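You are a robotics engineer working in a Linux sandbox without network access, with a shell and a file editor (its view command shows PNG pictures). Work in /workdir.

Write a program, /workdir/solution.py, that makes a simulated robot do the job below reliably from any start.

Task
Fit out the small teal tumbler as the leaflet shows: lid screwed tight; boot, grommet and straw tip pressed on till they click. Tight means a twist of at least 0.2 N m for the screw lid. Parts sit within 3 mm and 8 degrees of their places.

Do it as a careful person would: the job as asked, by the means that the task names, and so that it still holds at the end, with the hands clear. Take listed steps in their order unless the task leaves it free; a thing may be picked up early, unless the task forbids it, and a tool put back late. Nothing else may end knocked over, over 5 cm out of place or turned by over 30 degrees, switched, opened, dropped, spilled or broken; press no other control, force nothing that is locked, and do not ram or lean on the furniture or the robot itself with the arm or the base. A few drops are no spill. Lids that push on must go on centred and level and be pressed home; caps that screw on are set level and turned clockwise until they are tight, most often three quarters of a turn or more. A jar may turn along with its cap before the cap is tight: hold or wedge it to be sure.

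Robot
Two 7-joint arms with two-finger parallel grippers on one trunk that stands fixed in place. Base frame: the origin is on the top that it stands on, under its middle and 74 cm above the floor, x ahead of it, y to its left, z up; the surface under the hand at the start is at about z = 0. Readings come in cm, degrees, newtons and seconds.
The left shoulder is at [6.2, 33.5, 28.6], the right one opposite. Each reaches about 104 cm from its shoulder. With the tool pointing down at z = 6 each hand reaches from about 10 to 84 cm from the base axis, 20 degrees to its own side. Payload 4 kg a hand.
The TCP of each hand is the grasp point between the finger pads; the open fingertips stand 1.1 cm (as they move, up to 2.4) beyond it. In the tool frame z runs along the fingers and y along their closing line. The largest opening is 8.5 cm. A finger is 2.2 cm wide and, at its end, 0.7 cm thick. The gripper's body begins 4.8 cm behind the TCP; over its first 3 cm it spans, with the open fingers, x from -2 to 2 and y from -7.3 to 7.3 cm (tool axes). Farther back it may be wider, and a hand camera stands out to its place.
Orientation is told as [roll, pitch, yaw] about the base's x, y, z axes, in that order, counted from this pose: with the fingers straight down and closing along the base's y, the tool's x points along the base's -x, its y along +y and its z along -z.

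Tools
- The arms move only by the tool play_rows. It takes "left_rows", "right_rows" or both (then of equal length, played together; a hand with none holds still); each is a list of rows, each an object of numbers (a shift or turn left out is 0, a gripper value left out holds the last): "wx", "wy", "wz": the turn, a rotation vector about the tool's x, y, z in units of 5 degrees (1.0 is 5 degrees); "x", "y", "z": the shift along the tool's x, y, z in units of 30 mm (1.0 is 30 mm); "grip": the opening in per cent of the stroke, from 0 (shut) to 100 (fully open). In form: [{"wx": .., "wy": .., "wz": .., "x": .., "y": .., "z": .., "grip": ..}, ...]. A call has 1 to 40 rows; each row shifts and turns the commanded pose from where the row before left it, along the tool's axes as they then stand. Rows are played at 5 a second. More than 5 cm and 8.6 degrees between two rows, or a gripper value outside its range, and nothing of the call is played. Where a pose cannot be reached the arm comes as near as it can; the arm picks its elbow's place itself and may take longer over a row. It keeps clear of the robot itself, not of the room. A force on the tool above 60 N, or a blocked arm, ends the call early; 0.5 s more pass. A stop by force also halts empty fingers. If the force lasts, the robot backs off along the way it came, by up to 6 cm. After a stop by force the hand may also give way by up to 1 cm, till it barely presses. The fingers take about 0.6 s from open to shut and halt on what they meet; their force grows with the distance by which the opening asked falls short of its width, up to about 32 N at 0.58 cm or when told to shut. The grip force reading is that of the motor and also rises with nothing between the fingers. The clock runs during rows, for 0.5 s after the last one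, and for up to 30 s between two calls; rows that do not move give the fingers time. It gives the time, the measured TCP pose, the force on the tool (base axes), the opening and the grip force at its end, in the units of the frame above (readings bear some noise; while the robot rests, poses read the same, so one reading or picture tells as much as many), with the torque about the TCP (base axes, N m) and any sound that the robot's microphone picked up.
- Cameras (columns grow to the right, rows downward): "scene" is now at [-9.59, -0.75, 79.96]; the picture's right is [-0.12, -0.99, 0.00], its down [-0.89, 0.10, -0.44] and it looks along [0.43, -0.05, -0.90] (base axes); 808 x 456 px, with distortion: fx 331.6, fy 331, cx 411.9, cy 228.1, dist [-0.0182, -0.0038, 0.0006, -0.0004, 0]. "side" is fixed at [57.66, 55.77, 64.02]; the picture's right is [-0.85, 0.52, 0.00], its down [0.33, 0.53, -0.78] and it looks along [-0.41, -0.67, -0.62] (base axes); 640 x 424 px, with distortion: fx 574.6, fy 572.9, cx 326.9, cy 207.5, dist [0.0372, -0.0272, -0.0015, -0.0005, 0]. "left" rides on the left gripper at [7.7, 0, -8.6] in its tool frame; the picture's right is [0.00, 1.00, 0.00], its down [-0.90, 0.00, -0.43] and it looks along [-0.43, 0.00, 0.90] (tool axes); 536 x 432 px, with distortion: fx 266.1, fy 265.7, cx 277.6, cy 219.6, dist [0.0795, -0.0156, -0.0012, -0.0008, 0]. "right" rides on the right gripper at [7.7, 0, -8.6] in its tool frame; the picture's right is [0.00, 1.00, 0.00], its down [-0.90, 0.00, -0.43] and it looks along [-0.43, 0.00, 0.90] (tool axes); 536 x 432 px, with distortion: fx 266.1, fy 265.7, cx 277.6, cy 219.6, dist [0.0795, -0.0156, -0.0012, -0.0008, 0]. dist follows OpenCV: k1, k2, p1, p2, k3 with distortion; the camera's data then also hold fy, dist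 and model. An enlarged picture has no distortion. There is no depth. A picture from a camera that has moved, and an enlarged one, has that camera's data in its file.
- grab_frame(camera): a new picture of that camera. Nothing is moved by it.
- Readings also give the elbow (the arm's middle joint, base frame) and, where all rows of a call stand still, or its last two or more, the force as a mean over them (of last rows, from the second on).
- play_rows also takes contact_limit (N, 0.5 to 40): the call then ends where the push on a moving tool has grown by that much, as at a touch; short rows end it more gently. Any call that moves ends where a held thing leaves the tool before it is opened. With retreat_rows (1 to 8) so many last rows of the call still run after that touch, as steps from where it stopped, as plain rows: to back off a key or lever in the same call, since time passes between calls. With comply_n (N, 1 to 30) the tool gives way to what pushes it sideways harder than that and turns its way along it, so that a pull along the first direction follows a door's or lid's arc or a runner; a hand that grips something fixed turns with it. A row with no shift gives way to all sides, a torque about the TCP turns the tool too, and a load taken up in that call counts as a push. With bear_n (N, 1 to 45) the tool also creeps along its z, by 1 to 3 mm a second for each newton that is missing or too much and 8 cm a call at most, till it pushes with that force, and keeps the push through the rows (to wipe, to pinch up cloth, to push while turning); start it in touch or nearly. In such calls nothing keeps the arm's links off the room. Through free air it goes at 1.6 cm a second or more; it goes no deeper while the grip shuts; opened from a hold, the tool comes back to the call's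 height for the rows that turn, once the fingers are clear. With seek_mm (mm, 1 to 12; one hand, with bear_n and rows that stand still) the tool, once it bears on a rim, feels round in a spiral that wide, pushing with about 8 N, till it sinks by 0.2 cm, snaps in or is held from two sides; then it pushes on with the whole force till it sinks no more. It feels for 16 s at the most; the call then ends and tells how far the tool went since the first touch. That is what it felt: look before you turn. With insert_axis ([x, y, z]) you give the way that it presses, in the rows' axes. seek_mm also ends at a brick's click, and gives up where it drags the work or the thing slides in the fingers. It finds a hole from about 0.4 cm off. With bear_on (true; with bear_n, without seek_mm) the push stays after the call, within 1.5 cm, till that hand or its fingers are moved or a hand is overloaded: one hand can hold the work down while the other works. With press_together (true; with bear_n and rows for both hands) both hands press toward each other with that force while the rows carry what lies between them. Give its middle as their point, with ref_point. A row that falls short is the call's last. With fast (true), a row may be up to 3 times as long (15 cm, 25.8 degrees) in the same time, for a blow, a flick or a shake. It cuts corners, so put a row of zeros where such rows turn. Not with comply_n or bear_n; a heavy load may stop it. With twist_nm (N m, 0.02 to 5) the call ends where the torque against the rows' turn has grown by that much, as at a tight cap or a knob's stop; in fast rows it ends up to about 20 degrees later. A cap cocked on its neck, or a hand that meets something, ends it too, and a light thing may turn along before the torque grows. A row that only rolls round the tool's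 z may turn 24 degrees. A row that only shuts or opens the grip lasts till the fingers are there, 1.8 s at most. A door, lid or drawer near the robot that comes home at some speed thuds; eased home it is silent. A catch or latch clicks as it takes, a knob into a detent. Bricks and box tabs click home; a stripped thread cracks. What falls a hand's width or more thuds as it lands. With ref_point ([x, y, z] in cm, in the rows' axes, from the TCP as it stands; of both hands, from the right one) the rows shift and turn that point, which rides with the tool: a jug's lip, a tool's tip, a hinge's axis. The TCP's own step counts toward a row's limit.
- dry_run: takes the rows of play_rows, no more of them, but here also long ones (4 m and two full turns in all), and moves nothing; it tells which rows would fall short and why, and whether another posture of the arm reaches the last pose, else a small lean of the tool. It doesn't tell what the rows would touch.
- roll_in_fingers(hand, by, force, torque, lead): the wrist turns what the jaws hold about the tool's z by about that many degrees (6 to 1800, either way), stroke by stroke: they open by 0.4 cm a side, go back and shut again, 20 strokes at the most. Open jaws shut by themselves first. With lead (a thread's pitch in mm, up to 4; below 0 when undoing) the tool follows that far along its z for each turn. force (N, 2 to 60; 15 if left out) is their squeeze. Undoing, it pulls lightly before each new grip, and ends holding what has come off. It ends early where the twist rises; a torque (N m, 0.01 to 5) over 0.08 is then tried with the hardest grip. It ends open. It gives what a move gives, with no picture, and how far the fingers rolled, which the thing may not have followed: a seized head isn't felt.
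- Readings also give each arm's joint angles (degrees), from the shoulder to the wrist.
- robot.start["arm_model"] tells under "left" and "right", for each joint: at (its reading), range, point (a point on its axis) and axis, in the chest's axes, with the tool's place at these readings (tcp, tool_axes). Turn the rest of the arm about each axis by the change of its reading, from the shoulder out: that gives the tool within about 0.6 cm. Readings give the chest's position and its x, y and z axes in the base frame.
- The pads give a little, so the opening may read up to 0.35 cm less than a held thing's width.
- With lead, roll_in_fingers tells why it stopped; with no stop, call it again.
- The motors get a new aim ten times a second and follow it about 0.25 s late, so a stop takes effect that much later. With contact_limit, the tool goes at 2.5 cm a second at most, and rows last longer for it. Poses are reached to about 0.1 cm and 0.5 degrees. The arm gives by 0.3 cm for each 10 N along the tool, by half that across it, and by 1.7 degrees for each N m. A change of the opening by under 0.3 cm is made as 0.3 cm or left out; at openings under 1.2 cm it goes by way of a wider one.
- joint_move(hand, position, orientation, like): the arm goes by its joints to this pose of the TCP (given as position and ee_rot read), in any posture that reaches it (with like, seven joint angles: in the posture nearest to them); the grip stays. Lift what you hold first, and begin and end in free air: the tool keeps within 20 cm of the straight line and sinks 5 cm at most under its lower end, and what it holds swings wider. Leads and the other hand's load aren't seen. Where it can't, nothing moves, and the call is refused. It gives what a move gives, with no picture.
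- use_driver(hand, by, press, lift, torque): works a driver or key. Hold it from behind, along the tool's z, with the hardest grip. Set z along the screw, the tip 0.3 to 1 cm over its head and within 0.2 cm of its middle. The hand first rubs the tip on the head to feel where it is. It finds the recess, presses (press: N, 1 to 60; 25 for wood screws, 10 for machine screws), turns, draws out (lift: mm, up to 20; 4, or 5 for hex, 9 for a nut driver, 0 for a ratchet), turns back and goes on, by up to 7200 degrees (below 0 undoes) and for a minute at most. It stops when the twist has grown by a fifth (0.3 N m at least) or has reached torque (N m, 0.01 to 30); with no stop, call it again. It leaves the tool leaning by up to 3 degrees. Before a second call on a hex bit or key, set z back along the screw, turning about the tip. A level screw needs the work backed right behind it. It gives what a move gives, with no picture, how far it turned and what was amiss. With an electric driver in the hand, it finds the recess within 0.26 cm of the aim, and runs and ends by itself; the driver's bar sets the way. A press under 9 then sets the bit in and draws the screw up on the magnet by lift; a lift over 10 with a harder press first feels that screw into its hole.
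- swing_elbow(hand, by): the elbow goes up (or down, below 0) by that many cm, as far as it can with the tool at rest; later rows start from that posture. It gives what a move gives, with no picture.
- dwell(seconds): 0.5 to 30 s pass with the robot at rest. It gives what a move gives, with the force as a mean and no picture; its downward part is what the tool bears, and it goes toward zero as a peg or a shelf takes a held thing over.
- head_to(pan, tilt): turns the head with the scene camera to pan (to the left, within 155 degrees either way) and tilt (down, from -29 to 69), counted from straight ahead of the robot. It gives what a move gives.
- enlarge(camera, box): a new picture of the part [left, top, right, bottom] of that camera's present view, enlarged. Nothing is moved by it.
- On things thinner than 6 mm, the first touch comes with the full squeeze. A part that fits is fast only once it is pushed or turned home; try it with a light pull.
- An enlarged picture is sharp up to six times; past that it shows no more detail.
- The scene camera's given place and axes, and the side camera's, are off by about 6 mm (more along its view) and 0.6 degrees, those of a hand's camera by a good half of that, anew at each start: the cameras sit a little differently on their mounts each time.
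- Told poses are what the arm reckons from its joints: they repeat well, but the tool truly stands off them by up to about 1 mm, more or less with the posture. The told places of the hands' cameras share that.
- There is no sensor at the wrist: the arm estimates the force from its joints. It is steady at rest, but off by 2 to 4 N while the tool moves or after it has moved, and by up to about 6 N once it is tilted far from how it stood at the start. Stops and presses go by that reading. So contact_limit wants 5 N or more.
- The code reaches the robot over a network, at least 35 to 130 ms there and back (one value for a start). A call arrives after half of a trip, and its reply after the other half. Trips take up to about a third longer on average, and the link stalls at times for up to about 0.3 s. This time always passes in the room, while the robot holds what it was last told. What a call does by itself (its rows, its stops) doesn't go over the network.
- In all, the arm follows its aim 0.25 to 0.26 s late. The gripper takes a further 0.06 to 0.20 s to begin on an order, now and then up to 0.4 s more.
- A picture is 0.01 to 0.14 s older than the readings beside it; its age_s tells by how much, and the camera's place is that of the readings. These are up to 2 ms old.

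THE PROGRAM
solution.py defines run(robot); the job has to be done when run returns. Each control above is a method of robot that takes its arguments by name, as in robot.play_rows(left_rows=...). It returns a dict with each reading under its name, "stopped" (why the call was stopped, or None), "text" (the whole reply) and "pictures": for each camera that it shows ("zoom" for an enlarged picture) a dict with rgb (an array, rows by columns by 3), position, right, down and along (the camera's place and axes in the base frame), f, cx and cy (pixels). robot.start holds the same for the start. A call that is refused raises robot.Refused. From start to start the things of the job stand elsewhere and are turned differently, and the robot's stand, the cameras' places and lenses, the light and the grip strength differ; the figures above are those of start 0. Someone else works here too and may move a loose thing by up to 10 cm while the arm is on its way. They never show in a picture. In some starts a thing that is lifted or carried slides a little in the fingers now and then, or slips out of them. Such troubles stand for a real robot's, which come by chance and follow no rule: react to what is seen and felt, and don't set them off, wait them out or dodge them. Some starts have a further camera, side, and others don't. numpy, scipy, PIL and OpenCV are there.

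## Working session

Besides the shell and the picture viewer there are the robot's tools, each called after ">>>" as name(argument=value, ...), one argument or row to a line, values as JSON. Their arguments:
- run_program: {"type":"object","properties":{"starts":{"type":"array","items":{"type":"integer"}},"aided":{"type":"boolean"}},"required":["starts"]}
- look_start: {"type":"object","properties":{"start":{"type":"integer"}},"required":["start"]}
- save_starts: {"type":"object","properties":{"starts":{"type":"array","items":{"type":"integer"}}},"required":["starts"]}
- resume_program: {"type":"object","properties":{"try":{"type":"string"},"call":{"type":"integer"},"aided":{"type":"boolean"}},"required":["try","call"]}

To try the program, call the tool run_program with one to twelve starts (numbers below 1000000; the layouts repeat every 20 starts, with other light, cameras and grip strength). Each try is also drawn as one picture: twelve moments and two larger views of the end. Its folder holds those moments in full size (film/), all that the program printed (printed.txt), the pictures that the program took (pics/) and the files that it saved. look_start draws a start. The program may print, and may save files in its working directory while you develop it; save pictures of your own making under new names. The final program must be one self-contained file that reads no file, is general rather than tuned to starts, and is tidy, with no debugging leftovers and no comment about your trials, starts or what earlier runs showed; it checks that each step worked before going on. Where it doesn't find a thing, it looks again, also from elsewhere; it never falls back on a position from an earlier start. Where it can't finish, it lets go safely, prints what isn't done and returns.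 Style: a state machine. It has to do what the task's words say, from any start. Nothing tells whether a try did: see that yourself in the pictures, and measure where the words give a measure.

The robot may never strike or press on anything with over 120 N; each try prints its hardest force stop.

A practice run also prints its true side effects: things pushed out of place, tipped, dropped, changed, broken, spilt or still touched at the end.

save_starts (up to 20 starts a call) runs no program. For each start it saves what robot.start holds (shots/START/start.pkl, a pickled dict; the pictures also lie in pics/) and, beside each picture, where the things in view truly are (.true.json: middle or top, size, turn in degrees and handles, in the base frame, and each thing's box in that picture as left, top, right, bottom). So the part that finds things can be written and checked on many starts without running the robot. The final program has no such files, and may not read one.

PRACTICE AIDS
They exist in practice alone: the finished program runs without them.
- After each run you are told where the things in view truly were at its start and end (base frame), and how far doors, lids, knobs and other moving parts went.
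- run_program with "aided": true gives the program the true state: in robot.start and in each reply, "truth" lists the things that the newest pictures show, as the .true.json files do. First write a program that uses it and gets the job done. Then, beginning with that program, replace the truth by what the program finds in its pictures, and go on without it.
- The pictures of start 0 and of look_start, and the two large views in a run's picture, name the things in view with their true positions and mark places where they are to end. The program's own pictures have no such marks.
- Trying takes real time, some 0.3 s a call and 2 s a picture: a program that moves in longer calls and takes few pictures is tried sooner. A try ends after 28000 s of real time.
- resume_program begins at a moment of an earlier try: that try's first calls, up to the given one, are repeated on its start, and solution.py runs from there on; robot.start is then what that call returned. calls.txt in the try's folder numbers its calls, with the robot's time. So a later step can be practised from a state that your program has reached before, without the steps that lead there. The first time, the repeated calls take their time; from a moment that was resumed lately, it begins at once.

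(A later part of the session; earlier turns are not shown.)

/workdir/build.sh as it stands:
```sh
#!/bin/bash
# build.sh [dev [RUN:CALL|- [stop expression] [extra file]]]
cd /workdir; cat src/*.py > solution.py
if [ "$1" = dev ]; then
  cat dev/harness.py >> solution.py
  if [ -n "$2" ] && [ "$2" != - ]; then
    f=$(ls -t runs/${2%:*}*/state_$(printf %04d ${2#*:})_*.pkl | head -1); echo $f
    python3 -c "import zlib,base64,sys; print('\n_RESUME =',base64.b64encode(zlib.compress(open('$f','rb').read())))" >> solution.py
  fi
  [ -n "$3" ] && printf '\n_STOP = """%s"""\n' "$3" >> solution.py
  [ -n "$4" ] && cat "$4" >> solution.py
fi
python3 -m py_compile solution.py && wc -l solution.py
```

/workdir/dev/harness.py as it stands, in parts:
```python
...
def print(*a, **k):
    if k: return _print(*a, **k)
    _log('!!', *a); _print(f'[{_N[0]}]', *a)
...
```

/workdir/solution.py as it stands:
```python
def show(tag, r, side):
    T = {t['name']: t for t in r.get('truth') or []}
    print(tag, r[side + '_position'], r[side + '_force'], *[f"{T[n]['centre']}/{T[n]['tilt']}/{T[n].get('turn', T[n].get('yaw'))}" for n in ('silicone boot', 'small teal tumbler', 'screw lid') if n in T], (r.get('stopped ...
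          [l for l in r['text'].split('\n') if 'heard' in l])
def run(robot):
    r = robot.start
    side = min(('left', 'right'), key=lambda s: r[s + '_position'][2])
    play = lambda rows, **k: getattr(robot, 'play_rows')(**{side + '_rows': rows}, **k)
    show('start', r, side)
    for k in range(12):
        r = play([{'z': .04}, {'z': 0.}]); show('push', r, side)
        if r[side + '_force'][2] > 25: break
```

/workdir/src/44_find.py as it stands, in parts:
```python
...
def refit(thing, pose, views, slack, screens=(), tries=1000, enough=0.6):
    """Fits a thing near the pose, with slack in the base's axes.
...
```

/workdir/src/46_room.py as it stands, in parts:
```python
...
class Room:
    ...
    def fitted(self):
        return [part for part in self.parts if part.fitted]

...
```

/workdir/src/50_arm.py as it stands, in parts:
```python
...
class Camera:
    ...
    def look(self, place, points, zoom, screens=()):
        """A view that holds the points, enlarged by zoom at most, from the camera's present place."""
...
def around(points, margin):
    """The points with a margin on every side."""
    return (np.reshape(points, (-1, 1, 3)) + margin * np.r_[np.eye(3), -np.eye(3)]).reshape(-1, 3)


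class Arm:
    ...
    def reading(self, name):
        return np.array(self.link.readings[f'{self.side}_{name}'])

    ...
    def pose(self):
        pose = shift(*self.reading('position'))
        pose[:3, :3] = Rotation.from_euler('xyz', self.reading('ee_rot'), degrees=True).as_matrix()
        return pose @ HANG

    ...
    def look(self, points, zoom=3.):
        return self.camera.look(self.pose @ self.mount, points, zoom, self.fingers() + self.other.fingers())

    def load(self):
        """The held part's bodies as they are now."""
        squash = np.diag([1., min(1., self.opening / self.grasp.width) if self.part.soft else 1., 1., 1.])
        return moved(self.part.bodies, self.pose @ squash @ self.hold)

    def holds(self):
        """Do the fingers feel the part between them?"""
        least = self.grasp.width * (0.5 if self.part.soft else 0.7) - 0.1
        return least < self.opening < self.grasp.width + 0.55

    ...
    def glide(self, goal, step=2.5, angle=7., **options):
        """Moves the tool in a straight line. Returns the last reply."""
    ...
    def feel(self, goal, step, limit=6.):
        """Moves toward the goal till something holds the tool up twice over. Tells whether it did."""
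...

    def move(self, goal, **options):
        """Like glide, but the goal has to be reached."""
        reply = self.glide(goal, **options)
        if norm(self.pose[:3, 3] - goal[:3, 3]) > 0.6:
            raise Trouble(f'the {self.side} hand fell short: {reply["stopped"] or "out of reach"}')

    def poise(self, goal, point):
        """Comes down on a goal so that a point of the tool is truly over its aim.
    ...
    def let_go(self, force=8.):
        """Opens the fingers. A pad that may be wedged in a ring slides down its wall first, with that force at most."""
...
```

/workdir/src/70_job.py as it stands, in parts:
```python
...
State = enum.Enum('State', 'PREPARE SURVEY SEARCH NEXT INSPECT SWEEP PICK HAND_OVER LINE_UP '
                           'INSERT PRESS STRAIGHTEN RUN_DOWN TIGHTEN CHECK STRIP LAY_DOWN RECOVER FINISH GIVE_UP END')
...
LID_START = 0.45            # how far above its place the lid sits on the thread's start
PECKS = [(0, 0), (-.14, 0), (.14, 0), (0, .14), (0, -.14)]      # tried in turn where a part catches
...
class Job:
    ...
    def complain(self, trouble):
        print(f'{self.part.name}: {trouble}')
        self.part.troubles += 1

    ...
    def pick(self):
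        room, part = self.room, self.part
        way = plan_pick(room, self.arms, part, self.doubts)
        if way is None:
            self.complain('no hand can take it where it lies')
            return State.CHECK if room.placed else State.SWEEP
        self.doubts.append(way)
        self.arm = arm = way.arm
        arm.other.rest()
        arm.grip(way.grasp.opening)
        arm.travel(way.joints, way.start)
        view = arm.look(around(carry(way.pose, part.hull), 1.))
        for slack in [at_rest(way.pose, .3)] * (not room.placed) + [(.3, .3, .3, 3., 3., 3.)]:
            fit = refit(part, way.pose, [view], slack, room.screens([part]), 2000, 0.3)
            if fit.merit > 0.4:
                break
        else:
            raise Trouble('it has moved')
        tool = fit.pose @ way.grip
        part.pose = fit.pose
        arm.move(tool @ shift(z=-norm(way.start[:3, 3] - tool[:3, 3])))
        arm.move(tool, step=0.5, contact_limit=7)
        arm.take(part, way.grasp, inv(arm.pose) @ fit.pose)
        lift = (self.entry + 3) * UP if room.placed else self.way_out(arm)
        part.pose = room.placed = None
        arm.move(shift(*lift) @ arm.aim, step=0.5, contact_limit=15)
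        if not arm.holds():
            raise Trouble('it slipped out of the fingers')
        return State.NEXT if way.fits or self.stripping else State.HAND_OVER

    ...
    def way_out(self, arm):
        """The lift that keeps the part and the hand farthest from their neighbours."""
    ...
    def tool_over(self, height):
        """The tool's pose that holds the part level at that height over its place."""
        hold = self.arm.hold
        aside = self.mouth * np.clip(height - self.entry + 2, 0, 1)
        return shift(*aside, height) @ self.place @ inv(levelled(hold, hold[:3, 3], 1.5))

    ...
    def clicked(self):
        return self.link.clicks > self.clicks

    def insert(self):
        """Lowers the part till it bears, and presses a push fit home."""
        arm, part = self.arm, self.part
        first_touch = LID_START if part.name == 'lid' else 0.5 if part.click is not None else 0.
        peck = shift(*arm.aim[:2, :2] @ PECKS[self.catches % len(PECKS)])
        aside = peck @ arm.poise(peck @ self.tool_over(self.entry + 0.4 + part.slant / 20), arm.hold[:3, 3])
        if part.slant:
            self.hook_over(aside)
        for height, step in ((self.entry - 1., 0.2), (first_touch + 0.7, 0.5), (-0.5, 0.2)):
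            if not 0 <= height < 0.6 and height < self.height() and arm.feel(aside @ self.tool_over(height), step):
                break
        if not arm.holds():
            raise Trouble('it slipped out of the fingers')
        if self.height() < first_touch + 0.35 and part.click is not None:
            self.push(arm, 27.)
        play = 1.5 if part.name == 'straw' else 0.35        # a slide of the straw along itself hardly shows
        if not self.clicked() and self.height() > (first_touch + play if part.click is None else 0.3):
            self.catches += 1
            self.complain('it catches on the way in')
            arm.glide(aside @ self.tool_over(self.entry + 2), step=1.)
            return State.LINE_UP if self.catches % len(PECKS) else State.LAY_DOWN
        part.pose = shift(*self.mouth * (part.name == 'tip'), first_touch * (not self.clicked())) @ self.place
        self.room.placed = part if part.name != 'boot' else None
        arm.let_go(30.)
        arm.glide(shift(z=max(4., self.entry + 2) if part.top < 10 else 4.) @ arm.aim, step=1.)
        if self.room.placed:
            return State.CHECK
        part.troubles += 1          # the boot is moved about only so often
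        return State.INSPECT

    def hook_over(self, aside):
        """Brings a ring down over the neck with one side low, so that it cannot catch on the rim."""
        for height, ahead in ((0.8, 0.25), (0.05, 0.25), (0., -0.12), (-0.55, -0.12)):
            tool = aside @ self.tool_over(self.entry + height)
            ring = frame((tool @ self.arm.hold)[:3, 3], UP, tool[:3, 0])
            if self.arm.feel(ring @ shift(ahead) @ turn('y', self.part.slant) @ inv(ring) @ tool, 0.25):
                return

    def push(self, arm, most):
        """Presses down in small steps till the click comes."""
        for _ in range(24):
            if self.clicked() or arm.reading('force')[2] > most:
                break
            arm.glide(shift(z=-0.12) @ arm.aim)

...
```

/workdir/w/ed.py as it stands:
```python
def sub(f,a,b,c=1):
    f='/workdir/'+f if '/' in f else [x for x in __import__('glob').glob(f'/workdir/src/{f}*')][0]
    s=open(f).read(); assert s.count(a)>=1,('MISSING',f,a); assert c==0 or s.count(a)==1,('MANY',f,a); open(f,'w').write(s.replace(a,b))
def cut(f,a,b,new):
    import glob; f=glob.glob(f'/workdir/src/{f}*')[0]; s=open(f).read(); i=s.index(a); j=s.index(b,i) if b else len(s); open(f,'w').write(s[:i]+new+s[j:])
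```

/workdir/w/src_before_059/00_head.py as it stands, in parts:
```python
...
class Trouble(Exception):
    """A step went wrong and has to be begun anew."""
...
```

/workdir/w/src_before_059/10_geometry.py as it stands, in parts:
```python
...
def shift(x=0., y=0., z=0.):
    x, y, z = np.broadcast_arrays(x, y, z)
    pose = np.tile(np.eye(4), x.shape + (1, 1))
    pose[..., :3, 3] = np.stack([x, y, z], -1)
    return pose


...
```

```bash
cd /workdir; for p in boot handle seal grommet straw daisy tip; do echo "== $p"; python3 w/ins.py $p 2>&1 | cut -c1-260; done; grep -A9 "== insert seal" runs/065_start749/log.txt | cut -c1-330 | head -24
```

```text
== boot
/workdir/w/ins.py:19: RuntimeWarning: Mean of empty slice.
  E=np.array([o[3] for o in out]); print('err mean',E.mean(0),'std',E.std(0))
numpy/_core/_methods.py:144: RuntimeWarning: invalid value encountered in scalar divide
  ret = ret.dtype.type(ret / rcount)
numpy/_core/_methods.py:222: RuntimeWarning: Degrees of freedom <= 0 for slice
  ret = _var(a, axis=axis, dtype=dtype, out=out, ddof=ddof,
numpy/_core/_methods.py:180: RuntimeWarning: invalid value encountered in divide
  arrmean = um.true_divide(arrmean, div, out=arrmean,
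numpy/_core/_methods.py:214: RuntimeWarning: invalid value encountered in scalar divide
  ret = ret.dtype.type(ret / rcount)
0 0
err mean nan std nan
[]
[]
== handle
88 0
err mean [0.06 0.09 0.13] std [0.12 0.11 0.05]
[((8.4, 8.4), 73), ((8.5, 8.4), 7), ((8.5, 8.5), 6), ((8.4, 8.5), 2)]
[(8.4, 80), (8.5, 8)]
== seal
105 16
err mean [-0.05 -0.13 -0.09] std [0.25 0.28 0.04]
048_start495 201 [ 0.   -0.23 -0.1 ] ('1.2', '2') ['13.9', '13.4*', '13.4*'] 2
048_start495 212 [ 0.06 -0.17 -0.09] ('1.2', '1') ['13.9', '13.5*', '13.6*'] 2
051_start531 157 [ 0.04 -0.19 -0.05] ('0.5', '1') ['13.8', '13.4*', '13.4*'] 0
051_start531 168 [ 0.08 -0.12 -0.11] ('0.2', '0') ['13.8', '13.5*', '13.5*'] 1
055_start591 143 [-0.04 -0.23 -0.05] ('1.4', '1') ['13.9', '13.4*', '13.4*'] 1
055_start591 154 [-0.1  -0.23 -0.05] ('1.5', '1') ['13.9', '13.5*', '13.5*'] 2
055_start595 173 [-0.18 -0.17 -0.1 ] ('1.2', '1') ['13.9', '13.5*', '13.4*'] 1
055_start595 184 [-0.24 -0.18 -0.08] ('1.2', '1') ['13.9', '13.6*', '13.6*'] 2
057_start615 176 [-0.06 -0.14 -0.09] ('1.0', '1') ['13.9', '13.4*', '13.4*'] 1
057_start615 187 [ 0.01 -0.13 -0.09] ('1.3', '1') ['13.9', '13.5*', '13.5*'] 1
060_start660 193 [-0.08  0.04 -0.1 ] ('4.7', '5') ['13.9', '13.5*', '13.5*'] 0
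060_start660 204 [-0.11 -0.1  -0.11] ('0.6', '1') ['13.9', '13.4*', '13.5*'] 1
060_start660 216 [-0.06 -0.15 -0.07] ('0.5', '1') ['14.0', '13.6*', '13.6*'] 0
060_start660 227 [-0.11 -0.05 -0.16] ('0.2', '0') ['13.9', '13.5*', '13.5*'] 0
060_start660 238 [-0.09 -0.04 -0.08] ('0.2', '0') ['13.9', '13.8*', '13.8*'] 0
065_start749 143 [ 0.04 -0.15 -0.06] ('0.8', '1') ['13.9', '13.4*', '13.3*'] 1
[((13.0, 13.0), 43), ((12.9, 12.9), 21), ((13.4, 13.0), 6), ((12.9, 13.0), 5), ((13.0, 12.9), 4), ((13.1, 13.1), 3), ((13.4, 12.9), 2), ((13.3, 13.0), 1), ((12.9,), 1), ((13.5, 12.9), 1), ((13.4, 13.4), 1), ((13.1, 13.0), 1)]
[(13.0, 56), (12.9, 30), (13.1, 3)]
== grommet
77 0
err mean [-0.02  0.01 -0.09] std [0.07 0.07 0.09]
[((14.1, 14.1), 63), ((14.4, 14.4), 4), ((14.2, 14.2), 2), ((14.5, 14.5), 2), ((14.4, 14.3), 2), ((14.4, 14.1), 2), ((14.3, 14.1), 2)]
[(13.9, 67), (14.0, 8), (14.1, 2)]
== straw
81 7
err mean [-0.01 -0.02 -0.01] std [0.16 0.17 0.27]
054_start561 644 [ 0.   -0.08  0.42] ('0.6', '0') ['23.6', '22.3', '10.5', '10.1*', '10.1*'] 0
054_start561 658 [ 0.2  -0.19  0.55] ('0.7', '0') ['23.5', '22.2', '10.4', '10.1*', '10.1*'] 0
054_start561 673 [-0.23 -0.07  0.58] ('0.5', '0') ['23.5', '23.4*', '22.1', '10.4', '10.1*', '10.1*'] 1
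054_start561 689 [ 0.12 -0.29  0.54] ('0.5', '1') ['23.5', '22.1', '10.4', '10.2*', '10.2*'] 1
055_start580 654 [-0.26  0.61 -0.89] ('1.2', '1') ['24.9', '23.5', '23.5*'] 2
055_start580 666 [ 0.41  0.64 -0.87] ('0.5', '2') ['24.9', '23.6', '23.6*'] 2
060_start666 451 [ 0.7  -0.06 -0.42] ('0.1', '1') ['24.4', '23.6*', '23.6*'] 1
[((10.1, 10.1), 67), ((), 3), ((23.4,), 3), ((23.3,), 1)]
[(10.1, 68), (10.2, 3), (10.4, 1), (10.5, 1), (10.3, 1)]
== daisy
84 1
err mean [ 0.06  0.04 -0.01] std [0.11 0.09 0.06]
058_start647 379 [ 0.16  0.22 -0.12] ('1.2', '0') ['20.1', '19.4*', '19.4*'] 0
[((15.3, 15.3), 74), ((15.3, 15.2), 2), ((15.2, 15.3), 2), ((19.4, 19.3), 1), ((19.4, 15.3), 1), ((), 1), ((15.2, 15.2), 1), ((19.3, 15.3), 1)]
[(15.3, 80), (15.2, 3)]
== tip
85 4
err mean [-0.01 -0.05  0.12] std [0.09 0.1  0.1 ]
043_start463 498 [0.01 0.13 0.02] ('0.1', '0') ['20.7', '20.0', '19.7*', '19.7*'] 3
060_start660 645 [ 0.19 -0.31  0.55] ('0.6', '2') ['20.3', '20.3*'] 3
060_start660 656 [-0.09 -0.2   0.34] ('0.4', '1') ['20.5', '20.3*', '20.3*'] 1
060_start666 625 [-0.09 -0.43  0.15] ('0.7', '0') ['20.6', '20.3', '20.3*'] 0
[((19.8, 19.8), 42), ((19.8, 19.7), 17), ((19.7, 19.7), 7), ((19.9, 19.8), 7), ((20.0, 19.8), 3), ((19.3, 19.3), 2), ((19.7, 19.8), 1), ((), 1), ((20.2, 19.8), 1)]
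[(19.3, 56), (19.4, 17), (19.2, 7), (17.1, 1)]
== insert seal [143]
  144 r n2 t=238.0 p=[28.73, -1.18, 16.77] r=[0.1, 4.1, -104.5] F=[-0.3, 0.0, 0.6] Mz=0.06 w=1.07 T[26.8, -0.5, 14.4]/1 T[26.9, -0.6, 6.8]/0  
  145 r n2 t=239.0 p=[28.77, -1.18, 16.55] r=[0.1, 4.1, -104.6] F=[-0.3, -1.4, 0.8] Mz=0.03 w=1.07 T[26.9, -0.5, 14.2]/1 T[26.9, -0.6, 6.8]/0  
  146 r n2 t=240.1 p=[28.77, -1.18, 16.31] r=[0.0, 4.1, -104.6] F=[-0.2, 0.1, 1.6] Mz=0.15 w=1.07 T[26.9, -0.5, 13.9]/1 T[26.9, -0.6, 6.8]/0  
  147 r n9 t=241.9 p=[28.77, -1.18, 15.78] r=[0.0, 4.1, -104.5] F=[-1.7, -1.1, 3.3] Mz=0.12 w=1.07 T[26.9, -0.5, 13.4]/1 T[26.9, -0.6, 6.8]/0 {'contact_limit': 6.0} stopped in row 6 (right hand): the force on the tool changed by as much as was asked; the commanded pose now lies on the row's line, as far along as the tool got
  148 r n6 t=243.3 p=[28.79, -1.14, 15.69] r=[0.1, 4.1, -104.6] F=[-1.6, -0.9, 0.9] Mz=-0.15 w=1.07 T[26.9, -0.5, 13.3]/1 T[26.9, -0.6, 6.8]/0 {'contact_limit': 6.0} stopped in row 4 (right hand): the force on the tool changed by as much as was asked; the commanded pose now lies on the row's line, as far along as the tool got
!! seal: it catches on the way in
  149 r n4 t=244.8 p=[28.71, -1.28, 17.91] r=[0.1, 4.1, -104.6] F=[-1.6, -0.5, 0.0] Mz=-0.1 w=1.07 T[26.8, -0.6, 15.5]/1 T[26.9, -0.6, 6.8]/0  
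   after insert cpu 0.0: seal at [26.76 -0.62 15.55] err [-0.04 -0.02  0.05] tilt 0.0/1 age 0
== line_up seal [149]
--
== insert seal [154]
  155 r n2 t=250.0 p=[28.69, -1.33, 16.77] r=[0.4, 4.7, -104.5] F=[-0.8, 0.4, 0.3] Mz=-0.09 w=1.07 T[26.8, -0.7, 14.4]/0 T[26.9, -0.6, 6.8]/0  
  156 r n2 t=251.1 p=[28.72, -1.32, 16.54] r=[0.4, 4.7, -104.5] F=[-0.2, 1.3, 1.5] Mz=-0.08 w=1.07 T[26.8, -0.6, 14.1]/0 T[26.9, -0.6, 6.8]/0  
  157 r n2 t=252.1 p=[28.72, -1.29, 16.33] r=[0.4, 4.7, -104.5] F=[-0.9, -0.5, 0.5] Mz=-0.01 w=1.07 T[26.8, -0.6, 13.9]/0 T[26.9, -0.6, 6.8]/0  
  158 r n9 t=254.4 p=[28.75, -1.3, 15.36] r=[0.4, 4.7, -104.6] F=[-0.5, -0.2, 1.9] Mz=-0.11 w=1.07 T[26.9, -0.6, 13.0]/0 T[26.9, -0.6, 6.8]/0 {'contact_limit': 6.0} stopped in row 8 (right hand): the force on the tool changed by as much as was asked; the commanded pose now lies on the row's line, as far along as the tool got
  159 r n4 t=255.8 p=[28.78, -1.3, 15.36] r=[0.4, 4.7, -104.6] F=[-1.3, -0.9, 2.5] Mz=-0.08 w=1.07 T[26.9, -0.6, 13.0]/0 T[26.9, -0.6, 6.8]/0 {'contact_limit': 6.0} stopped in row 4 (right hand): the force on the tool changed by as much as was asked; the commanded pose now lies on the row's line, as far along as the tool got
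  160 r grip1.6 t=257.0 p=[28.79, -1.31, 15.37] r=[0.4, 4.7, -104.6] F=[0.1, -1.1, 1.0] Mz=-0.04 w=1.57 T[26.7, -0.6, 13.0]/1 T[26.8, -0.6, 6.8]/1  
  161 r n2 t=258.1 p=[28.83, -1.32, 15.33] r=[0.5, 4.7, -104.5] F=[0.8, -2.0, 5.6] Mz=-0.04 w=1.57 T[26.7, -0.6, 12.9]/0 T[26.8, -0.6, 6.8]/0  
  162 r n2 t=259.1 p=[28.76, -1.32, 14.78] r=[0.4, 4.7, -104.5] F=[-0.6, -1.3, 2.0] Mz=-0.09 w=1.57 T[26.8, -0.6, 12.9]/0 T[26.8, -0.6, 6.8]/0  
  163 r grip2.5 t=260.1 p=[28.76, -1.32, 14.89] r=[0.4, 4.7, -104.5] F=[-0.8, -0.3, 1.4] Mz=-0.05 w=2.49 T[26.8, -0.6, 12.9]/0 T[26.8, -0.6, 6.8]/0  
```

```bash
cd /workdir; for r in 057_start615 055_start591 051_start531 060_start660 041_start435; do echo $r $(grep -B1 -E "^!! (seal|lid): it catches" runs/$r/log.txt | grep -oE "^  [0-9]+" | tr -d '\n'); done
cat > w/exp.py <<'P'
def show(tag, r, side):
    T = {t['name']: t for t in r.get('truth') or []}
    top = 'screw lid' if T.get('screw lid', dict(centre=[0, 0, 0]))['centre'][2] > 12 else 'seal ring'
    print(r[side + '_position'][2], r[side + '_force'], *[f"{T[n]['centre']}/{T[n]['tilt']}" for n in ('small teal tumbler', top) if n in T])
def run(robot):
    r = robot.start
    side = min(('left', 'right'), key=lambda s: r[s + '_position'][2])
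    play = lambda rows, **k: getattr(robot, 'play_rows')(**{side + '_rows': rows}, **k)
    show('start', r, side)
    for k in range(7):
        r = play([{'z': .04}, {'z': 0.}]); show('push', r, side)
        if r[side + '_force'][2] > 12: break
P
cp w/exp.py solution.py
```

```text
057_start615 181 192
055_start591 148 159
051_start531 162 173
060_start660 198 209 221 232 243
041_start435 204 216
```

>>> resume_program(
  try="060_start665",
  call=180,
  aided=true,
)

```text
start 665: the program ran to its end; ended at 293 s after 7 calls; force stops 0; side effects: kt lid is still touched; picture: runs/068_start665/film.png
truly, at the start (base frame, cm): silicone boot middle [23.6, -3.1, 1.3], turned -78.0 degrees; ring handle middle [22.9, 13.4, 5.9], turned -89.0 degrees; seal ring middle [23.1, 23.3, 2.9], turned -89.0 degrees; drinking straw middle [32.5, -26.0, 9.1], turned -98.0 degrees; daisy topper middle [22.2, -20.0, 3.2], turned -98.0 degrees; small teal tumbler middle [32.0, 22.1, 4.6], turned -40.0 degrees; screw lid middle [34.2, -13.4, 2.8], turned 58.0 degrees; straw grommet middle [23.0, -14.5, 2.0], turned -98.0 degrees; straw tip middle [21.4, -25.4, 3.9], turned -98.0 degrees; tumbler leaflet middle [53.7, -3.3, 13.3], turned -85.0 degrees; cup parts board middle [28.8, 17.2, 4.6], turned -89.0 degrees; lid parts board middle [28.2, -20.8, 1.7], turned -98.0 degrees; mica tub middle [61.5, -62.0, 3.5], turned -74.0 degrees
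truly, at the end (base frame, cm): silicone boot middle [23.7, -3.2, 1.3], turned -77.0 degrees; ring handle middle [23.3, -4.6, 8.4], turned -106.0 degrees; seal ring middle [23.7, -3.1, 12.9], turned -33.0 degrees; drinking straw middle [32.5, -26.0, 9.1], turned -98.0 degrees; daisy topper middle [22.2, -20.0, 3.2], turned -98.0 degrees; small teal tumbler middle [23.7, -3.2, 6.8], turned 149.0 degrees; screw lid middle [23.7, -3.1, 13.3], turned 118.0 degrees; straw grommet middle [23.0, -14.5, 2.0], turned -98.0 degrees; straw tip middle [21.4, -25.4, 3.9], turned -98.0 degrees; lid parts board middle [28.2, -20.8, 1.7], turned -98.0 degrees; cup parts board middle [28.8, 17.2, 4.6], turned -89.0 degrees; tumbler leaflet middle [53.7, -3.3, 13.3], turned -85.0 degrees
15.51 [0.6, -2.6, 1.5] [23.7, -3.3, 6.8]/0 [23.7, -3.2, 13.9]/0
15.49 [0.6, -3.1, 3.2] [23.7, -3.3, 6.8]/0 [23.7, -3.2, 13.9]/0
15.46 [-0.1, -4.8, 6.9] [23.7, -3.3, 6.8]/0 [23.7, -3.2, 13.8]/0
15.12 [0.3, -3.9, 0.6] [23.7, -3.3, 6.8]/0 [23.7, -3.2, 13.5]/0
14.95 [-0.2, -2.4, -1.4] [23.7, -3.2, 6.8]/0 [23.7, -3.2, 13.3]/0
14.95 [0.5, -1.6, 0.0] [23.7, -3.2, 6.8]/0 [23.7, -3.2, 13.3]/0
14.94 [0.3, -1.9, 3.1] [23.7, -3.2, 6.8]/0 [23.7, -3.2, 13.3]/0
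14.93 [0.0, -2.8, 8.3] [23.7, -3.2, 6.8]/0 [23.7, -3.1, 13.3]/0
```

>>> resume_program(
  try="057_start615",
  call=181,
  aided=true,
)

```text
start 615: the program ran to its end; ended at 288 s after 7 calls; force stops 0; side effects: kt cup is still touched; kt seal is still touched; picture: runs/069_start615/film.png
truly, at the start (base frame, cm): silicone boot middle [23.5, 1.7, 1.3], turned -112.0 degrees; ring handle middle [26.7, 14.2, 5.9], turned -82.0 degrees; seal ring middle [25.8, 24.1, 2.9], turned -82.0 degrees; drinking straw middle [33.8, -23.5, 9.1], turned -94.0 degrees; daisy topper middle [23.2, -18.2, 3.2], turned -94.0 degrees; small teal tumbler middle [36.1, 19.7, 4.6], turned 91.0 degrees; screw lid middle [36.2, -11.9, 2.8], turned 176.0 degrees; straw grommet middle [22.9, -5.7, 0.8], turned 177.0 degrees; straw tip middle [22.8, -23.7, 3.9], turned -94.0 degrees; tumbler leaflet middle [56.0, -0.6, 13.3], turned -89.0 degrees; cup parts board middle [32.1, 18.7, 4.6], turned -82.0 degrees; lid parts board middle [29.2, -18.6, 1.7], turned -94.0 degrees; mica tub middle [61.5, -62.0, 3.5], turned -74.0 degrees
truly, at the end (base frame, cm): silicone boot middle [33.2, 2.1, 1.3], turned -81.0 degrees; ring handle middle [32.5, 0.9, 8.4], turned -117.0 degrees; seal ring middle [33.3, 2.2, 12.9], turned -83.0 degrees; drinking straw middle [33.8, -23.5, 9.1], turned -94.0 degrees; daisy topper middle [23.2, -18.2, 3.2], turned -94.0 degrees; small teal tumbler middle [33.2, 2.2, 6.8], turned -117.0 degrees; screw lid middle [36.2, -11.9, 2.8], turned 176.0 degrees; straw grommet middle [22.9, -5.7, 0.8], turned 177.0 degrees; straw tip middle [22.8, -23.7, 3.9], turned -94.0 degrees; tumbler leaflet middle [56.0, -0.6, 13.3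], turned -89.0 degrees; cup parts board middle [32.1, 18.7, 4.6], turned -82.0 degrees; lid parts board middle [29.2, -18.6, 1.7], turned -94.0 degrees
15.79 [0.7, -1.0, 1.0] [33.2, 2.1, 6.8]/0 [33.2, 2.3, 13.4]/1
15.78 [0.4, -1.0, 2.4] [33.2, 2.1, 6.8]/0 [33.2, 2.3, 13.4]/1
15.76 [0.1, -0.5, 3.9] [33.2, 2.1, 6.8]/0 [33.2, 2.2, 13.4]/1
15.71 [0.1, -1.2, 5.0] [33.2, 2.2, 6.8]/0 [33.2, 2.2, 13.3]/1
15.35 [0.5, -1.3, 1.9] [33.2, 2.1, 6.8]/0 [33.2, 2.2, 13.0]/1
15.34 [0.4, -1.6, 4.5] [33.2, 2.1, 6.8]/0 [33.2, 2.2, 13.0]/1
15.33 [0.2, -1.9, 6.6] [33.2, 2.1, 6.8]/0 [33.3, 2.2, 12.9]/1
15.32 [0.1, -2.3, 8.3] [33.2, 2.2, 6.8]/0 [33.3, 2.2, 12.9]/1
```

>>> resume_program(
  try="055_start591",
  call=159,
  aided=true,
)

```text
start 591: the program ran to its end; ended at 252 s after 7 calls; force stops 0; side effects: kt cup is still touched; kt seal is still touched; picture: runs/070_start591/film.png
truly, at the start (base frame, cm): silicone boot middle [23.2, -6.4, 1.3], turned -63.0 degrees; ring handle middle [24.9, 8.0, 5.9], turned -79.0 degrees; seal ring middle [23.6, 17.8, 2.9], turned -79.0 degrees; drinking straw middle [30.2, -31.5, 9.1], turned -100.0 degrees; daisy topper middle [20.1, -25.3, 3.2], turned -100.0 degrees; small teal tumbler middle [36.8, 21.1, 4.6], turned -108.0 degrees; screw lid middle [33.9, -19.6, 2.8], turned -175.0 degrees; straw grommet middle [24.1, -15.6, 0.9], turned -32.0 degrees; straw tip middle [19.2, -30.7, 3.9], turned -100.0 degrees; tumbler leaflet middle [56.6, -5.5, 13.3], turned -91.0 degrees; mica tub middle [61.5, -67.0, 3.5], turned -75.0 degrees; cup parts board middle [30.2, 12.7, 4.6], turned -79.0 degrees
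truly, at the end (base frame, cm): silicone boot middle [23.2, -6.3, 1.3], turned -64.0 degrees; ring handle middle [22.5, -7.5, 8.5], turned -121.0 degrees; seal ring middle [23.4, -6.2, 13.0], turned -32.0 degrees; drinking straw middle [30.2, -31.5, 9.1], turned -100.0 degrees; daisy topper middle [20.1, -25.3, 3.2], turned -100.0 degrees; small teal tumbler middle [23.3, -6.3, 6.8], turned -47.0 degrees; screw lid middle [33.9, -19.6, 2.8], turned -175.0 degrees; straw grommet middle [24.1, -15.6, 0.9], turned -32.0 degrees; straw tip middle [19.2, -30.7, 3.9], turned -100.0 degrees; cup parts board middle [30.2, 12.7, 4.6], turned -79.0 degrees; lid parts board middle [26.0, -26.3, 1.7], turned -100.0 degrees; tumbler leaflet middle [56.6, -5.5, 13.3], turned -91.0 degrees
15.82 [-2.8, -0.2, -0.4] [23.3, -6.4, 6.8]/0 [23.2, -6.2, 13.5]/2
15.81 [-2.7, 0.1, 1.8] [23.3, -6.4, 6.8]/0 [23.2, -6.2, 13.5]/2
15.79 [-2.8, -0.7, 4.1] [23.3, -6.4, 6.8]/0 [23.3, -6.1, 13.5]/2
15.78 [-2.9, -0.8, 6.2] [23.3, -6.4, 6.8]/0 [23.3, -6.1, 13.5]/2
15.41 [-0.8, -1.3, 3.6] [23.3, -6.3, 6.8]/1 [23.3, -6.2, 13.1]/2
15.38 [-0.4, -1.8, 6.2] [23.2, -6.3, 6.8]/1 [23.3, -6.2, 13.1]/2
15.33 [-0.7, -1.7, 8.8] [23.3, -6.3, 6.8]/1 [23.4, -6.2, 13.0]/2
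15.31 [-0.6, -2.4, 11.9] [23.3, -6.3, 6.8]/1 [23.4, -6.2, 13.0]/2
```

```bash
cd /workdir; sed -n 138,325p src/46_room.py; grep -n "def refit" -A14 src/44_find.py; grep -n "def socket" -A22 src/60_plans.py; grep -n "^HOVER" src/*.py
```

```text
    # ---- the tumbler with what is on it

    def cup(self, parts):
        """The parts up to the grommet as one thing."""
        parts = parts[1:2] + parts[:1] + parts[2:6]
        pose = shift(*self.named['boot'].pose[:3, 3])
        cup = Thing('tumbler', parts[0].colour, moved(figures(parts), inv(pose)), [],
                    period=360 if self.named['handle'] in parts else None)
        cup.pose = pose
        return cup

    def move_cup(self, change):
        for part in self.stack():
            part.pose = change @ part.pose

    def cup_shift(self, view, screens, slack):
        """How far from its known place a hand camera shows the tumbler, going by its round parts."""
        round_parts = [part for part in self.fitted()[:6] if part.period is None]
        cup = self.cup(round_parts)
        axes = shift(*cup.pose[:2, 3], min(cup.heights(cup.pose).max(), 14.))
        screens = screens + figures(part for part in self.fitted() if part not in round_parts)
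        for play, least in ((slack, 0.38), (1.5, 0.55)):
            fit = Fit(cup.bodies, cup.pose, [view], axes, (play, play, .01, .03, .03, 0.), screens).search().polish()
            if fit.score > least or fit.shown < 0.2 and play == slack:
                return shift(*fit.step[:2] * (fit.score > 0.45))
        raise Trouble('the tumbler is not where it was')

    def find_cup(self, views):
        """Looks for the tumbler anywhere in the views. Tells whether it is there."""
        cup = self.cup(self.stack())
        fits = find(cup, views, self.resting(cup, cup.rests),
                    lambda points, pose: self.may_lie(cup, points, pose) & self.in_work_area(points),
                    [LEVEL], self.screens(self.parts), count=6)
        if not fits or fits[0].merit < 0.3:
            return False
        level = BOARD_TOP * (self.off_boards(fits[0].pose[:3, 3]) < 0)
        self.move_cup(upright(fits[0].pose, level) @ inv(cup.pose))
        return True

    def look_on_cup(self, part, view):
        """The part's pose on the tumbler: where it is thought to be, or any way up on the top; else None."""
        least = 0.57 if part.name in ('seal', 'lid') else 0.35      # these two resemble the bare neck
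        screens = self.screens([part])
        close, loose = (refit(part, part.pose, [view], slack, screens, 2000, 0.25)
                        for slack in ((.03, .03, .3, .5, .5, 10.), (.4, .4, .4, 8., 8., 10.)))
        fit = loose if loose.merit > close.merit + 0.1 else close
        if fit.merit > least + 0.12:
            return fit.pose
        strays = self.strays(part, part.seat, view, screens)
        if part.name == 'handle':
            strays += by_ring(part, lambda ring: self.strays(ring, part.seat, view, screens))
        stray = max(strays, key=worth, default=None)
        if stray and stray.merit > max(fit.merit + 0.15, 0.55):
            return stray.pose
        return fit.pose if fit.merit > least else None

    def strays(self, thing, seat, view, screens):
        """The fits of a thing that hangs askew over its seat, lies on the tumbler's top or is caught on the straw."""
        (x, y, base), straw = self.named['boot'].pose[:3, 3], self.named['straw']
        top = max(part.heights(part.pose).max() for part in self.fitted()[:6])
        poses = [shift(z=base + seat + lift) @ pose for lift in (0.4, 1.4) for pose in thing.attitudes(lying(0, 20))]
        for pose in thing.attitudes(thing.rests):
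            poses.append(shift(z=top - 0.4 - thing.heights(pose).min()) @ pose)
            if straw.fitted:
                poses.append(shift(z=straw.heights(straw.pose).max() - thing.middle(pose)[2]) @ pose)
        return find(thing, [view], poses, lambda points, pose: norm(points[:, :2] - (x, y), axis=1) < 4,
                    [ROUGH], screens, count=8)

    # ---- the loose parts

    def may_lie(self, thing, points, pose):
        """At which points the thing may be, at the height of that pose."""
        off = self.off_boards(points)
        return off < 1.5 if thing.heights(pose).min() > 0.1 else off > max(-1.5, 1.3 - thing.radius)

    def resting(self, part, rests):
        """The part's poses, at the origin, on the table, on a board and in its holder."""
        perches = lying(0, 30)[:len(rests)] if part.stand else []
        poses = [shift(z=part.stand) @ pose for pose in part.attitudes(perches)]
        for pose in part.attitudes(rests):
            poses += [shift(z=level - part.heights(pose).min()) @ pose for level in (0, BOARD_TOP)]
        return poses

    def sightings(self, part, views, rests, near=None, count=6):
        """The fits of a loose part, best first; near limits the search to (point, distance)."""
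        def allowed(shape, points, pose):
            free = self.may_lie(shape, points, pose)
            if near:
                return free & (norm(points[:, :2] - near[0][:2], axis=1) < near[1])
            free &= self.in_work_area(points)
            cores = points - shape.middle(pose) + part.core(pose)
            for other in self.known(self.fixtures + [part]):
                if other.colour == part.colour:
                    free &= norm(cores - other.core(other.pose), axis=1) > min(part.radius, other.radius)
            for place in self.mistakes.get(part, ()):
                free &= norm(points[:, :2] - place[:2], axis=1) > 2
            return free

        def fits_of(shape, rests, slacks):
            return find(shape, views, self.resting(shape, rests), functools.partial(allowed, shape), slacks,
                        self.screens([part]), count)

        fits = fits_of(part, rests, [LEVEL, ROUGH])
        if part.name == 'handle' and len(rests) > 1 and not (fits and fits[0].merit > 0.6):
            fits += by_ring(part, lambda ring: fits_of(ring, ring.rests, [ROUGH]))
        return [fit for fit in sorted(fits, key=worth, reverse=True) if fit.merit > 0.62       # pegs resemble parts
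                or not any(over(part.middle(fit.pose), holder) for holder in self.holders.values())]

    def look_for(self, part, view, near=None, count=6):
        """The best fit of a loose part that may lie any way up, if there is one."""
        fits = self.sightings(part, [view], part.rests, near, count)
        if near and fits and part.pose is not None:
            unmoved = refit(part, shift(*near[0] - part.middle()) @ part.pose, [view], LEVEL, fits[0].screens)
            if unmoved.merit > fits[0].merit and unmoved.support > 0.8 * fits[0].support:
                fits = [unmoved]
        return with_bow(part, fits[0]) if fits else None

    def survey(self, wide, close, parts):
        """Looks for these parts: as they usually lie, in the wide views and then the close ones, then any way up.

        A part that does not show is taken to be hidden where it was last seen."""
        last_seen = {part: part.pose for part in parts}
        for part in parts:
            part.pose = None
        for views, count, least in ((wide, 1, 0.55), (close, 1, 0.55), (wide + close, None, 0.3)):
            for colour in dict.fromkeys(part.colour for part in parts):
                group = [part for part in parts if part.colour == colour and part.pose is None]
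                choices = [[(part, fit) for fit in self.sightings(part, views, part.rests[:count]) if fit.merit > least]
                           for part in group]
                for part, fit in allot(choices):
                    self.note(part, self.settled(part, with_bow(part, fit)))
        for part in parts:
            part.pose = last_seen[part] if part.pose is None else part.pose

    def settled(self, part, fit):
        """The pose, along the fit's line of sight, in which the part best rests on something."""
        middle = part.middle(fit.pose)
        pose, sight = levelled(fit.pose, middle, 6.), middle - fit.views[0].eye
        off, on_end = self.off_boards(middle), abs(pose[2, 2]) > 0.999
        levels = {BOARD_TOP: off < 1.5, 0.: off > -min(part.radius, 1.5)}
        if on_end and part.stand:
            levels = {**(levels if (0, 0) in part.rests else {}), part.stand: off < 0}
        choices = [(fit.merit - 0.08, fit.pose)]
        for level in (level for level, possible in levels.items() if possible):
            guess = shift(*sight * (level - part.heights(pose).min()) / sight[2]) @ pose
            rested = refit(part, guess, fit.views, at_rest(pose, .15), fit.screens, 500)
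            choices.append((rested.merit + 0.08 * (level == part.stand), rested.pose))
        return max(choices, key=lambda choice: choice[0])[1]

    def note(self, part, pose):
        """Keeps a loose part's pose, and the holder that it shows to be there."""
        if part.name == 'straw':        # its ends look alike
            pose = min(pose, pose @ part.flip, key=lambda pose: norm(pose[:3, 3] - part.foot))
        if part.period is None:
            pose = frame(pose[:3, 3], pose[:3, 2], (1e-3, 0, 1))
        part.pose = pose
        if part.in_holder() and BOARD_TOP < part.stand < 4:
            radius, rise = (2., 0.) if part.name == 'seal' else (1., 1.2)
            self.holders[part] = rod(radius, 0, part.stand + rise, *pose[:2, 3])


def in_range(points, _):
    """Which points lie where furniture may stand."""
    return (points[:, 0] > 8) & (points[:, 0] < 80) & (np.abs(points[:, 1]) < 52)


def over(point, holder):
    return norm(point[:2] - holder.pose[:2, 3]) < 1.3


def levelled(pose, pivot, limit=4.):
    """The pose, set exactly on end or on its side if it nearly is."""
    error = wrap(between(pose[:3, 2], UP), 90.)
    correction = np.radians(error) * unit(np.cross(pose[:3, 2], UP)) * (abs(error) < limit)
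    return nudge(np.r_[pivot, correction]) @ shift(*-pivot) @ pose


def at_rest(pose, play):
    """The slack of a fit whose thing rests at the pose's height."""
    tilt = 0.03 if abs(wrap(between(pose[:3, 2], UP), 90.)) < 0.5 else 2.
    return play, play, 0.01, tilt, tilt, 2.


def upright(pose, height):
    """The level pose at that height that is nearest to the given one."""
    return shift(*pose[:2, 3], height) @ turn('z', azimuth(pose[:3, 0]))


48:def refit(thing, pose, views, slack, screens=(), tries=1000, enough=0.6):
49-    """Fits a thing near the pose, with slack in the base's axes.
50-
51-    The fit's merit tells how well it matches; it is lower unless enough of the thing shows."""
52-    axes = shift(*thing.middle(pose))
53-    fit = Fit(thing.bodies, pose, views, axes, slack, screens).search(tries).polish()
54-    tint = np.mean([colouring(view, thing, fit.pose, fit.screens) for view in views])
55-    fit.merit = fit.score * (0.5 + 0.5 * tint) * min(1., fit.shown / enough)
56-    return fit
57-
58-
59-def find(thing, views, poses, allowed, slacks, screens=(), count=4):
60-    """The best few fits of a thing in the views, best first."""
61-    guesses = [(score, pose, view) for view in views for score, pose in slide(view, thing, poses, allowed)]
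62-    kept = []
67:def socket(room, part):
68-    """The pose of the part's place, and the height above it at which the part enters."""
69-    if part.name == 'boot':
70-        return shift(*room.free_spot(4.5, [part])), 0.5
71-    place = shift(*room.named['boot'].pose[:3, 3]) @ shift(z=part.seat)
72-    return place, max(other.heights(other.pose).max() for other in room.fitted()) - place[2, 3]
73-
74-
75-def plan_place(room, arm, part, grasp, hold, place, entry):
76-    """How an arm that holds the part so can put it on: hovering pose, joints and cost."""
77-    solids = room.solids(room.fitted() + [part])
78-    spins, costs = headings(room, part)
79-    seated = place @ turn('z', spins)
80-    runs = shift(z=[entry + HOVER, 0.]) @ (seated @ inv(hold))[:, None]
81-    gap = gap_to_solids(place_balls(runs, hand_balls(grasp.opening)), solids + room.trunk()).min(1)
82-    if part.name == 'handle':
83-        gap = np.minimum(gap, gap_to_solids(place_balls(seated, part.balls), solids))
84-    if part.click is not None:          # the pads must not land before it is in
85-        cup = [solid for other in room.fitted() for solid in other.solids()]
86-        costs = costs + tightness(gap_to_solids(place_balls(runs[:, 1], hand_balls(grasp.width)), cup), -0.13, 0.1)
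87-    index, joints, cost = best_way(arm, runs, costs + tightness(gap, 0.3, 2.), solids)
88-    return (None, None, cost) if index is None else (runs[index, 0], joints, cost)
89-
src/60_plans.py:5:HOVER = 4.5                 # the height from which a part is lined up
```

```bash
cd /workdir; python3 - <<'P'
exec(open('w/ed.py').read())
cut('70','    def insert(self):','    def hook_over(self, aside):','''    def insert(self):
        """Lowers the part till it bears, and presses a push fit home."""
        arm, part = self.arm, self.part
        peck = shift(*arm.aim[:2, :2] @ PECKS[self.catches % len(PECKS)])
        aside = peck @ arm.poise(peck @ self.tool_over(self.entry + 0.4 + part.slant / 20), arm.hold[:3, 3])
        if part.slant:
            self.hook_over(aside)
        self.sink(aside)
        if not arm.holds():
            raise Trouble('it slipped out of the fingers')
        if self.height() < self.touch() + 0.35 and part.click is not None:
            self.push(arm, 27.)
        play = 1.5 if part.name == 'straw' else 0.35        # a slide of the straw along itself hardly shows
        if not self.clicked() and self.height() > (self.touch() + play if part.click is None else 0.3):
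            self.catches += 1
            self.complain('it catches on the way in')
            if self.lift_off():
                return State.LINE_UP if self.catches % len(PECKS) else State.LAY_DOWN
        return self.release()

    def touch(self):
        """How far above its place the part comes to bear before it is pressed or screwed home."""
        return LID_START if self.part.name == 'lid' else 0.5 if self.part.click is not None else 0.

    def sink(self, aside):
        """Lowers the part by feel. A wide one that rubs on the mouth is eased on with a light push."""
        arm, eases = self.arm, 3 * (self.part.name in ('tumbler', 'seal', 'lid'))
        for height, step in ((self.entry - 1., 0.2), (self.touch() + 0.7, 0.5), (-0.5, 0.2)):
            while not 0 <= height < 0.6 and height < self.height() and arm.feel(aside @ self.tool_over(height), step):
                eases -= 1
                if eases < 0 or self.height() < self.touch() + 0.35 or not arm.ease(9.):
                    return

    def lift_off(self):
        """Lifts the held part off the tumbler. If the tumbler comes along, it goes back; tells whether it is off."""
        room, arm = self.room, self.arm
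        down, rise = shift(z=arm.pose[2, 3] - arm.aim[2, 3]) @ arm.aim, self.entry + HOVER - self.height()
        arm.move(shift(z=rise) @ down, step=0.5, contact_limit=15)
        mouth = self.place[:3, 3] + self.entry * UP
        if not (room.fitted() and room.cup_has_risen(arm.look(around(mouth, 6.)), rise, arm.load())):
            return True
        self.complain('it holds fast to the tumbler')
        arm.feel(shift(z=-1.) @ down, 0.3)
        if self.part.click is not None:
            self.push(arm, 27.)
        return False

    def release(self):
        """Leaves the part on its place."""
        arm, part = self.arm, self.part
        part.pose = shift(*self.mouth * (part.name == 'tip'), self.touch() * (not self.clicked())) @ self.place
        self.room.placed = part if part.name != 'boot' else None
        arm.let_go(30.)
        arm.glide(shift(z=max(4., self.entry + 2) if part.top < 10 else 4.) @ arm.aim, step=1.)
        if self.room.placed:
            return State.CHECK
        part.troubles += 1          # the boot is moved about only so often
        return State.INSPECT

''')
sub('70','''        lift = (self.entry + 3) * UP if room.placed else self.way_out(arm)
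        part.pose = room.placed = None
        arm.move(shift(*lift) @ arm.aim, step=0.5, contact_limit=15)
''','''        on_cup, part.pose, room.placed = room.placed, None, None
        if not on_cup:
            arm.move(shift(*self.way_out(arm)) @ arm.aim, step=0.5, contact_limit=15)
        elif not self.lift_off():
            return self.release()
''')
sub('50','''    def move(self, goal, **options):''','''    def ease(self, most):
        """Pushes down in small steps, with that force at most. Tells whether the tool sinks."""
        height, limit = self.pose[2, 3], self.reading('force')[2] + most
        for _ in range(9):
            self.glide(shift(z=-0.12) @ self.aim)
            if self.pose[2, 3] < height - 0.3:
                return True
            if self.reading('force')[2] > limit:
                break
        return False

    def move(self, goal, **options):''')
sub('46','''    def find_cup(self, views):''','''    def cup_has_risen(self, view, rise, screens):
        """Does a hand camera show the tumbler that much higher than it stood?"""
        cup = self.cup([part for part in self.fitted()[:6] if part.period is None])
        stood, risen = (refit(cup, shift(z=lift) @ cup.pose, [view], (.4, .4, .3, 1., 1., 0.), screens, 2000).score
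                        for lift in (0., rise))
        return risen > max(0.4, stood + 0.2)

    def find_cup(self, views):''')
P
grep -n "way_out" -A9 src/70_job.py | sed -n 12,30p; cat dev/drop.py
```

```text
237:    def way_out(self, arm):
238-        """The lift that keeps the part and the hand farthest from their neighbours."""
239-        lifts = np.concatenate([[4 * UP], spin(np.tile([1.5, 4.], (8, 1)), np.arange(8) * np.pi / 4)])
240-        if arm.part.in_holder():
241-            return lifts[0]
242-        steps = shift(*np.moveaxis(lifts[:, None] * np.array([.3, .6, 1.])[:, None], -1, 0))
243-        gaps = gap_to_solids(place_balls(steps @ arm.pose, arm.tool_balls()), self.room.solids([arm.part]))
244-        return lifts[np.argmax(np.minimum(gaps, 1.).mean(1) + 0.1 * (lifts[:, 0] ** 2 + lifts[:, 1] ** 2 == 0))]
245-
246-    def hand_over(self):

# ---- dev only: forced drops
import random as _rd
_R = _rd.Random(); _DROP = {}; _DROPPED = []
_PARTS = ['boot', 'tumbler', 'handle', 'seal', 'lid', 'grommet', 'straw', 'daisy', 'tip']
for _n in _R.sample(_CHOICE, _COUNT): _DROP[_n] = _R.choice([1, 2, 2, 3, 3, 4, 5])
_call2 = Link.call
def _c2(self, control, **kw):
    r = _call2(self, control, **kw); job = _J[0]
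    arm = next((a for a in job.arms if a.part and a.part.name in _DROP), None)
    rows = arm and kw.get(arm.side + '_rows')
    if arm and job.state.name in ('PICK', 'LINE_UP') and (kw.get('hand') == arm.side or rows and 'grip' not in rows[0]):
        name = arm.part.name; _DROP[name] -= 1
        if _DROP[name] <= 0:
            del _DROP[name]; print('FORCED DROP', name, arm.pose[:3, 3])
            _call2(self, 'play_rows', **{arm.side + '_rows': [{'grip': min(100., (arm.opening + 1.0) / STROKE * 100)}, {'x': 0.}, {'x': 0.}]})
            r = _call2(self, 'play_rows', **{arm.side + '_rows': [{'grip': 0.}]}); r['stopped'] = 'the held thing left the tool (forced)'
    return r
Link.call = _c2
```

```bash
cd /workdir; python3 - <<'P'
exec(open('w/ed.py').read())
sub('70','''        on_cup, part.pose, room.placed = room.placed, None, None
        if not on_cup:
            arm.move(shift(*self.way_out(arm)) @ arm.aim, step=0.5, contact_limit=15)
        elif not self.lift_off():
''','''        lift = None if room.placed else self.way_out(arm)
        part.pose = room.placed = None
        if lift is not None:
            arm.move(shift(*lift) @ arm.aim, step=0.5, contact_limit=15)
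        elif not self.lift_off():
''')
P
cat > dev/catch.py <<'P'

# ---- dev only: the first insertion of each part counts as caught
_sink = Job.sink; _F = set(_NAME) - {'boot'}
def _sk(self, aside):
    _sink(self, aside)
    if self.part.name in _F:
        _F.discard(self.part.name); left = [1 if self.part.click is not None else 2]
        def t():
            left[0] -= 1
            if not left[0]: del self.touch
            return -9
        self.touch = t
Job.sink = _sk
P
./build.sh dev - "" dev/catch.py
```

```text
2751 solution.py
```

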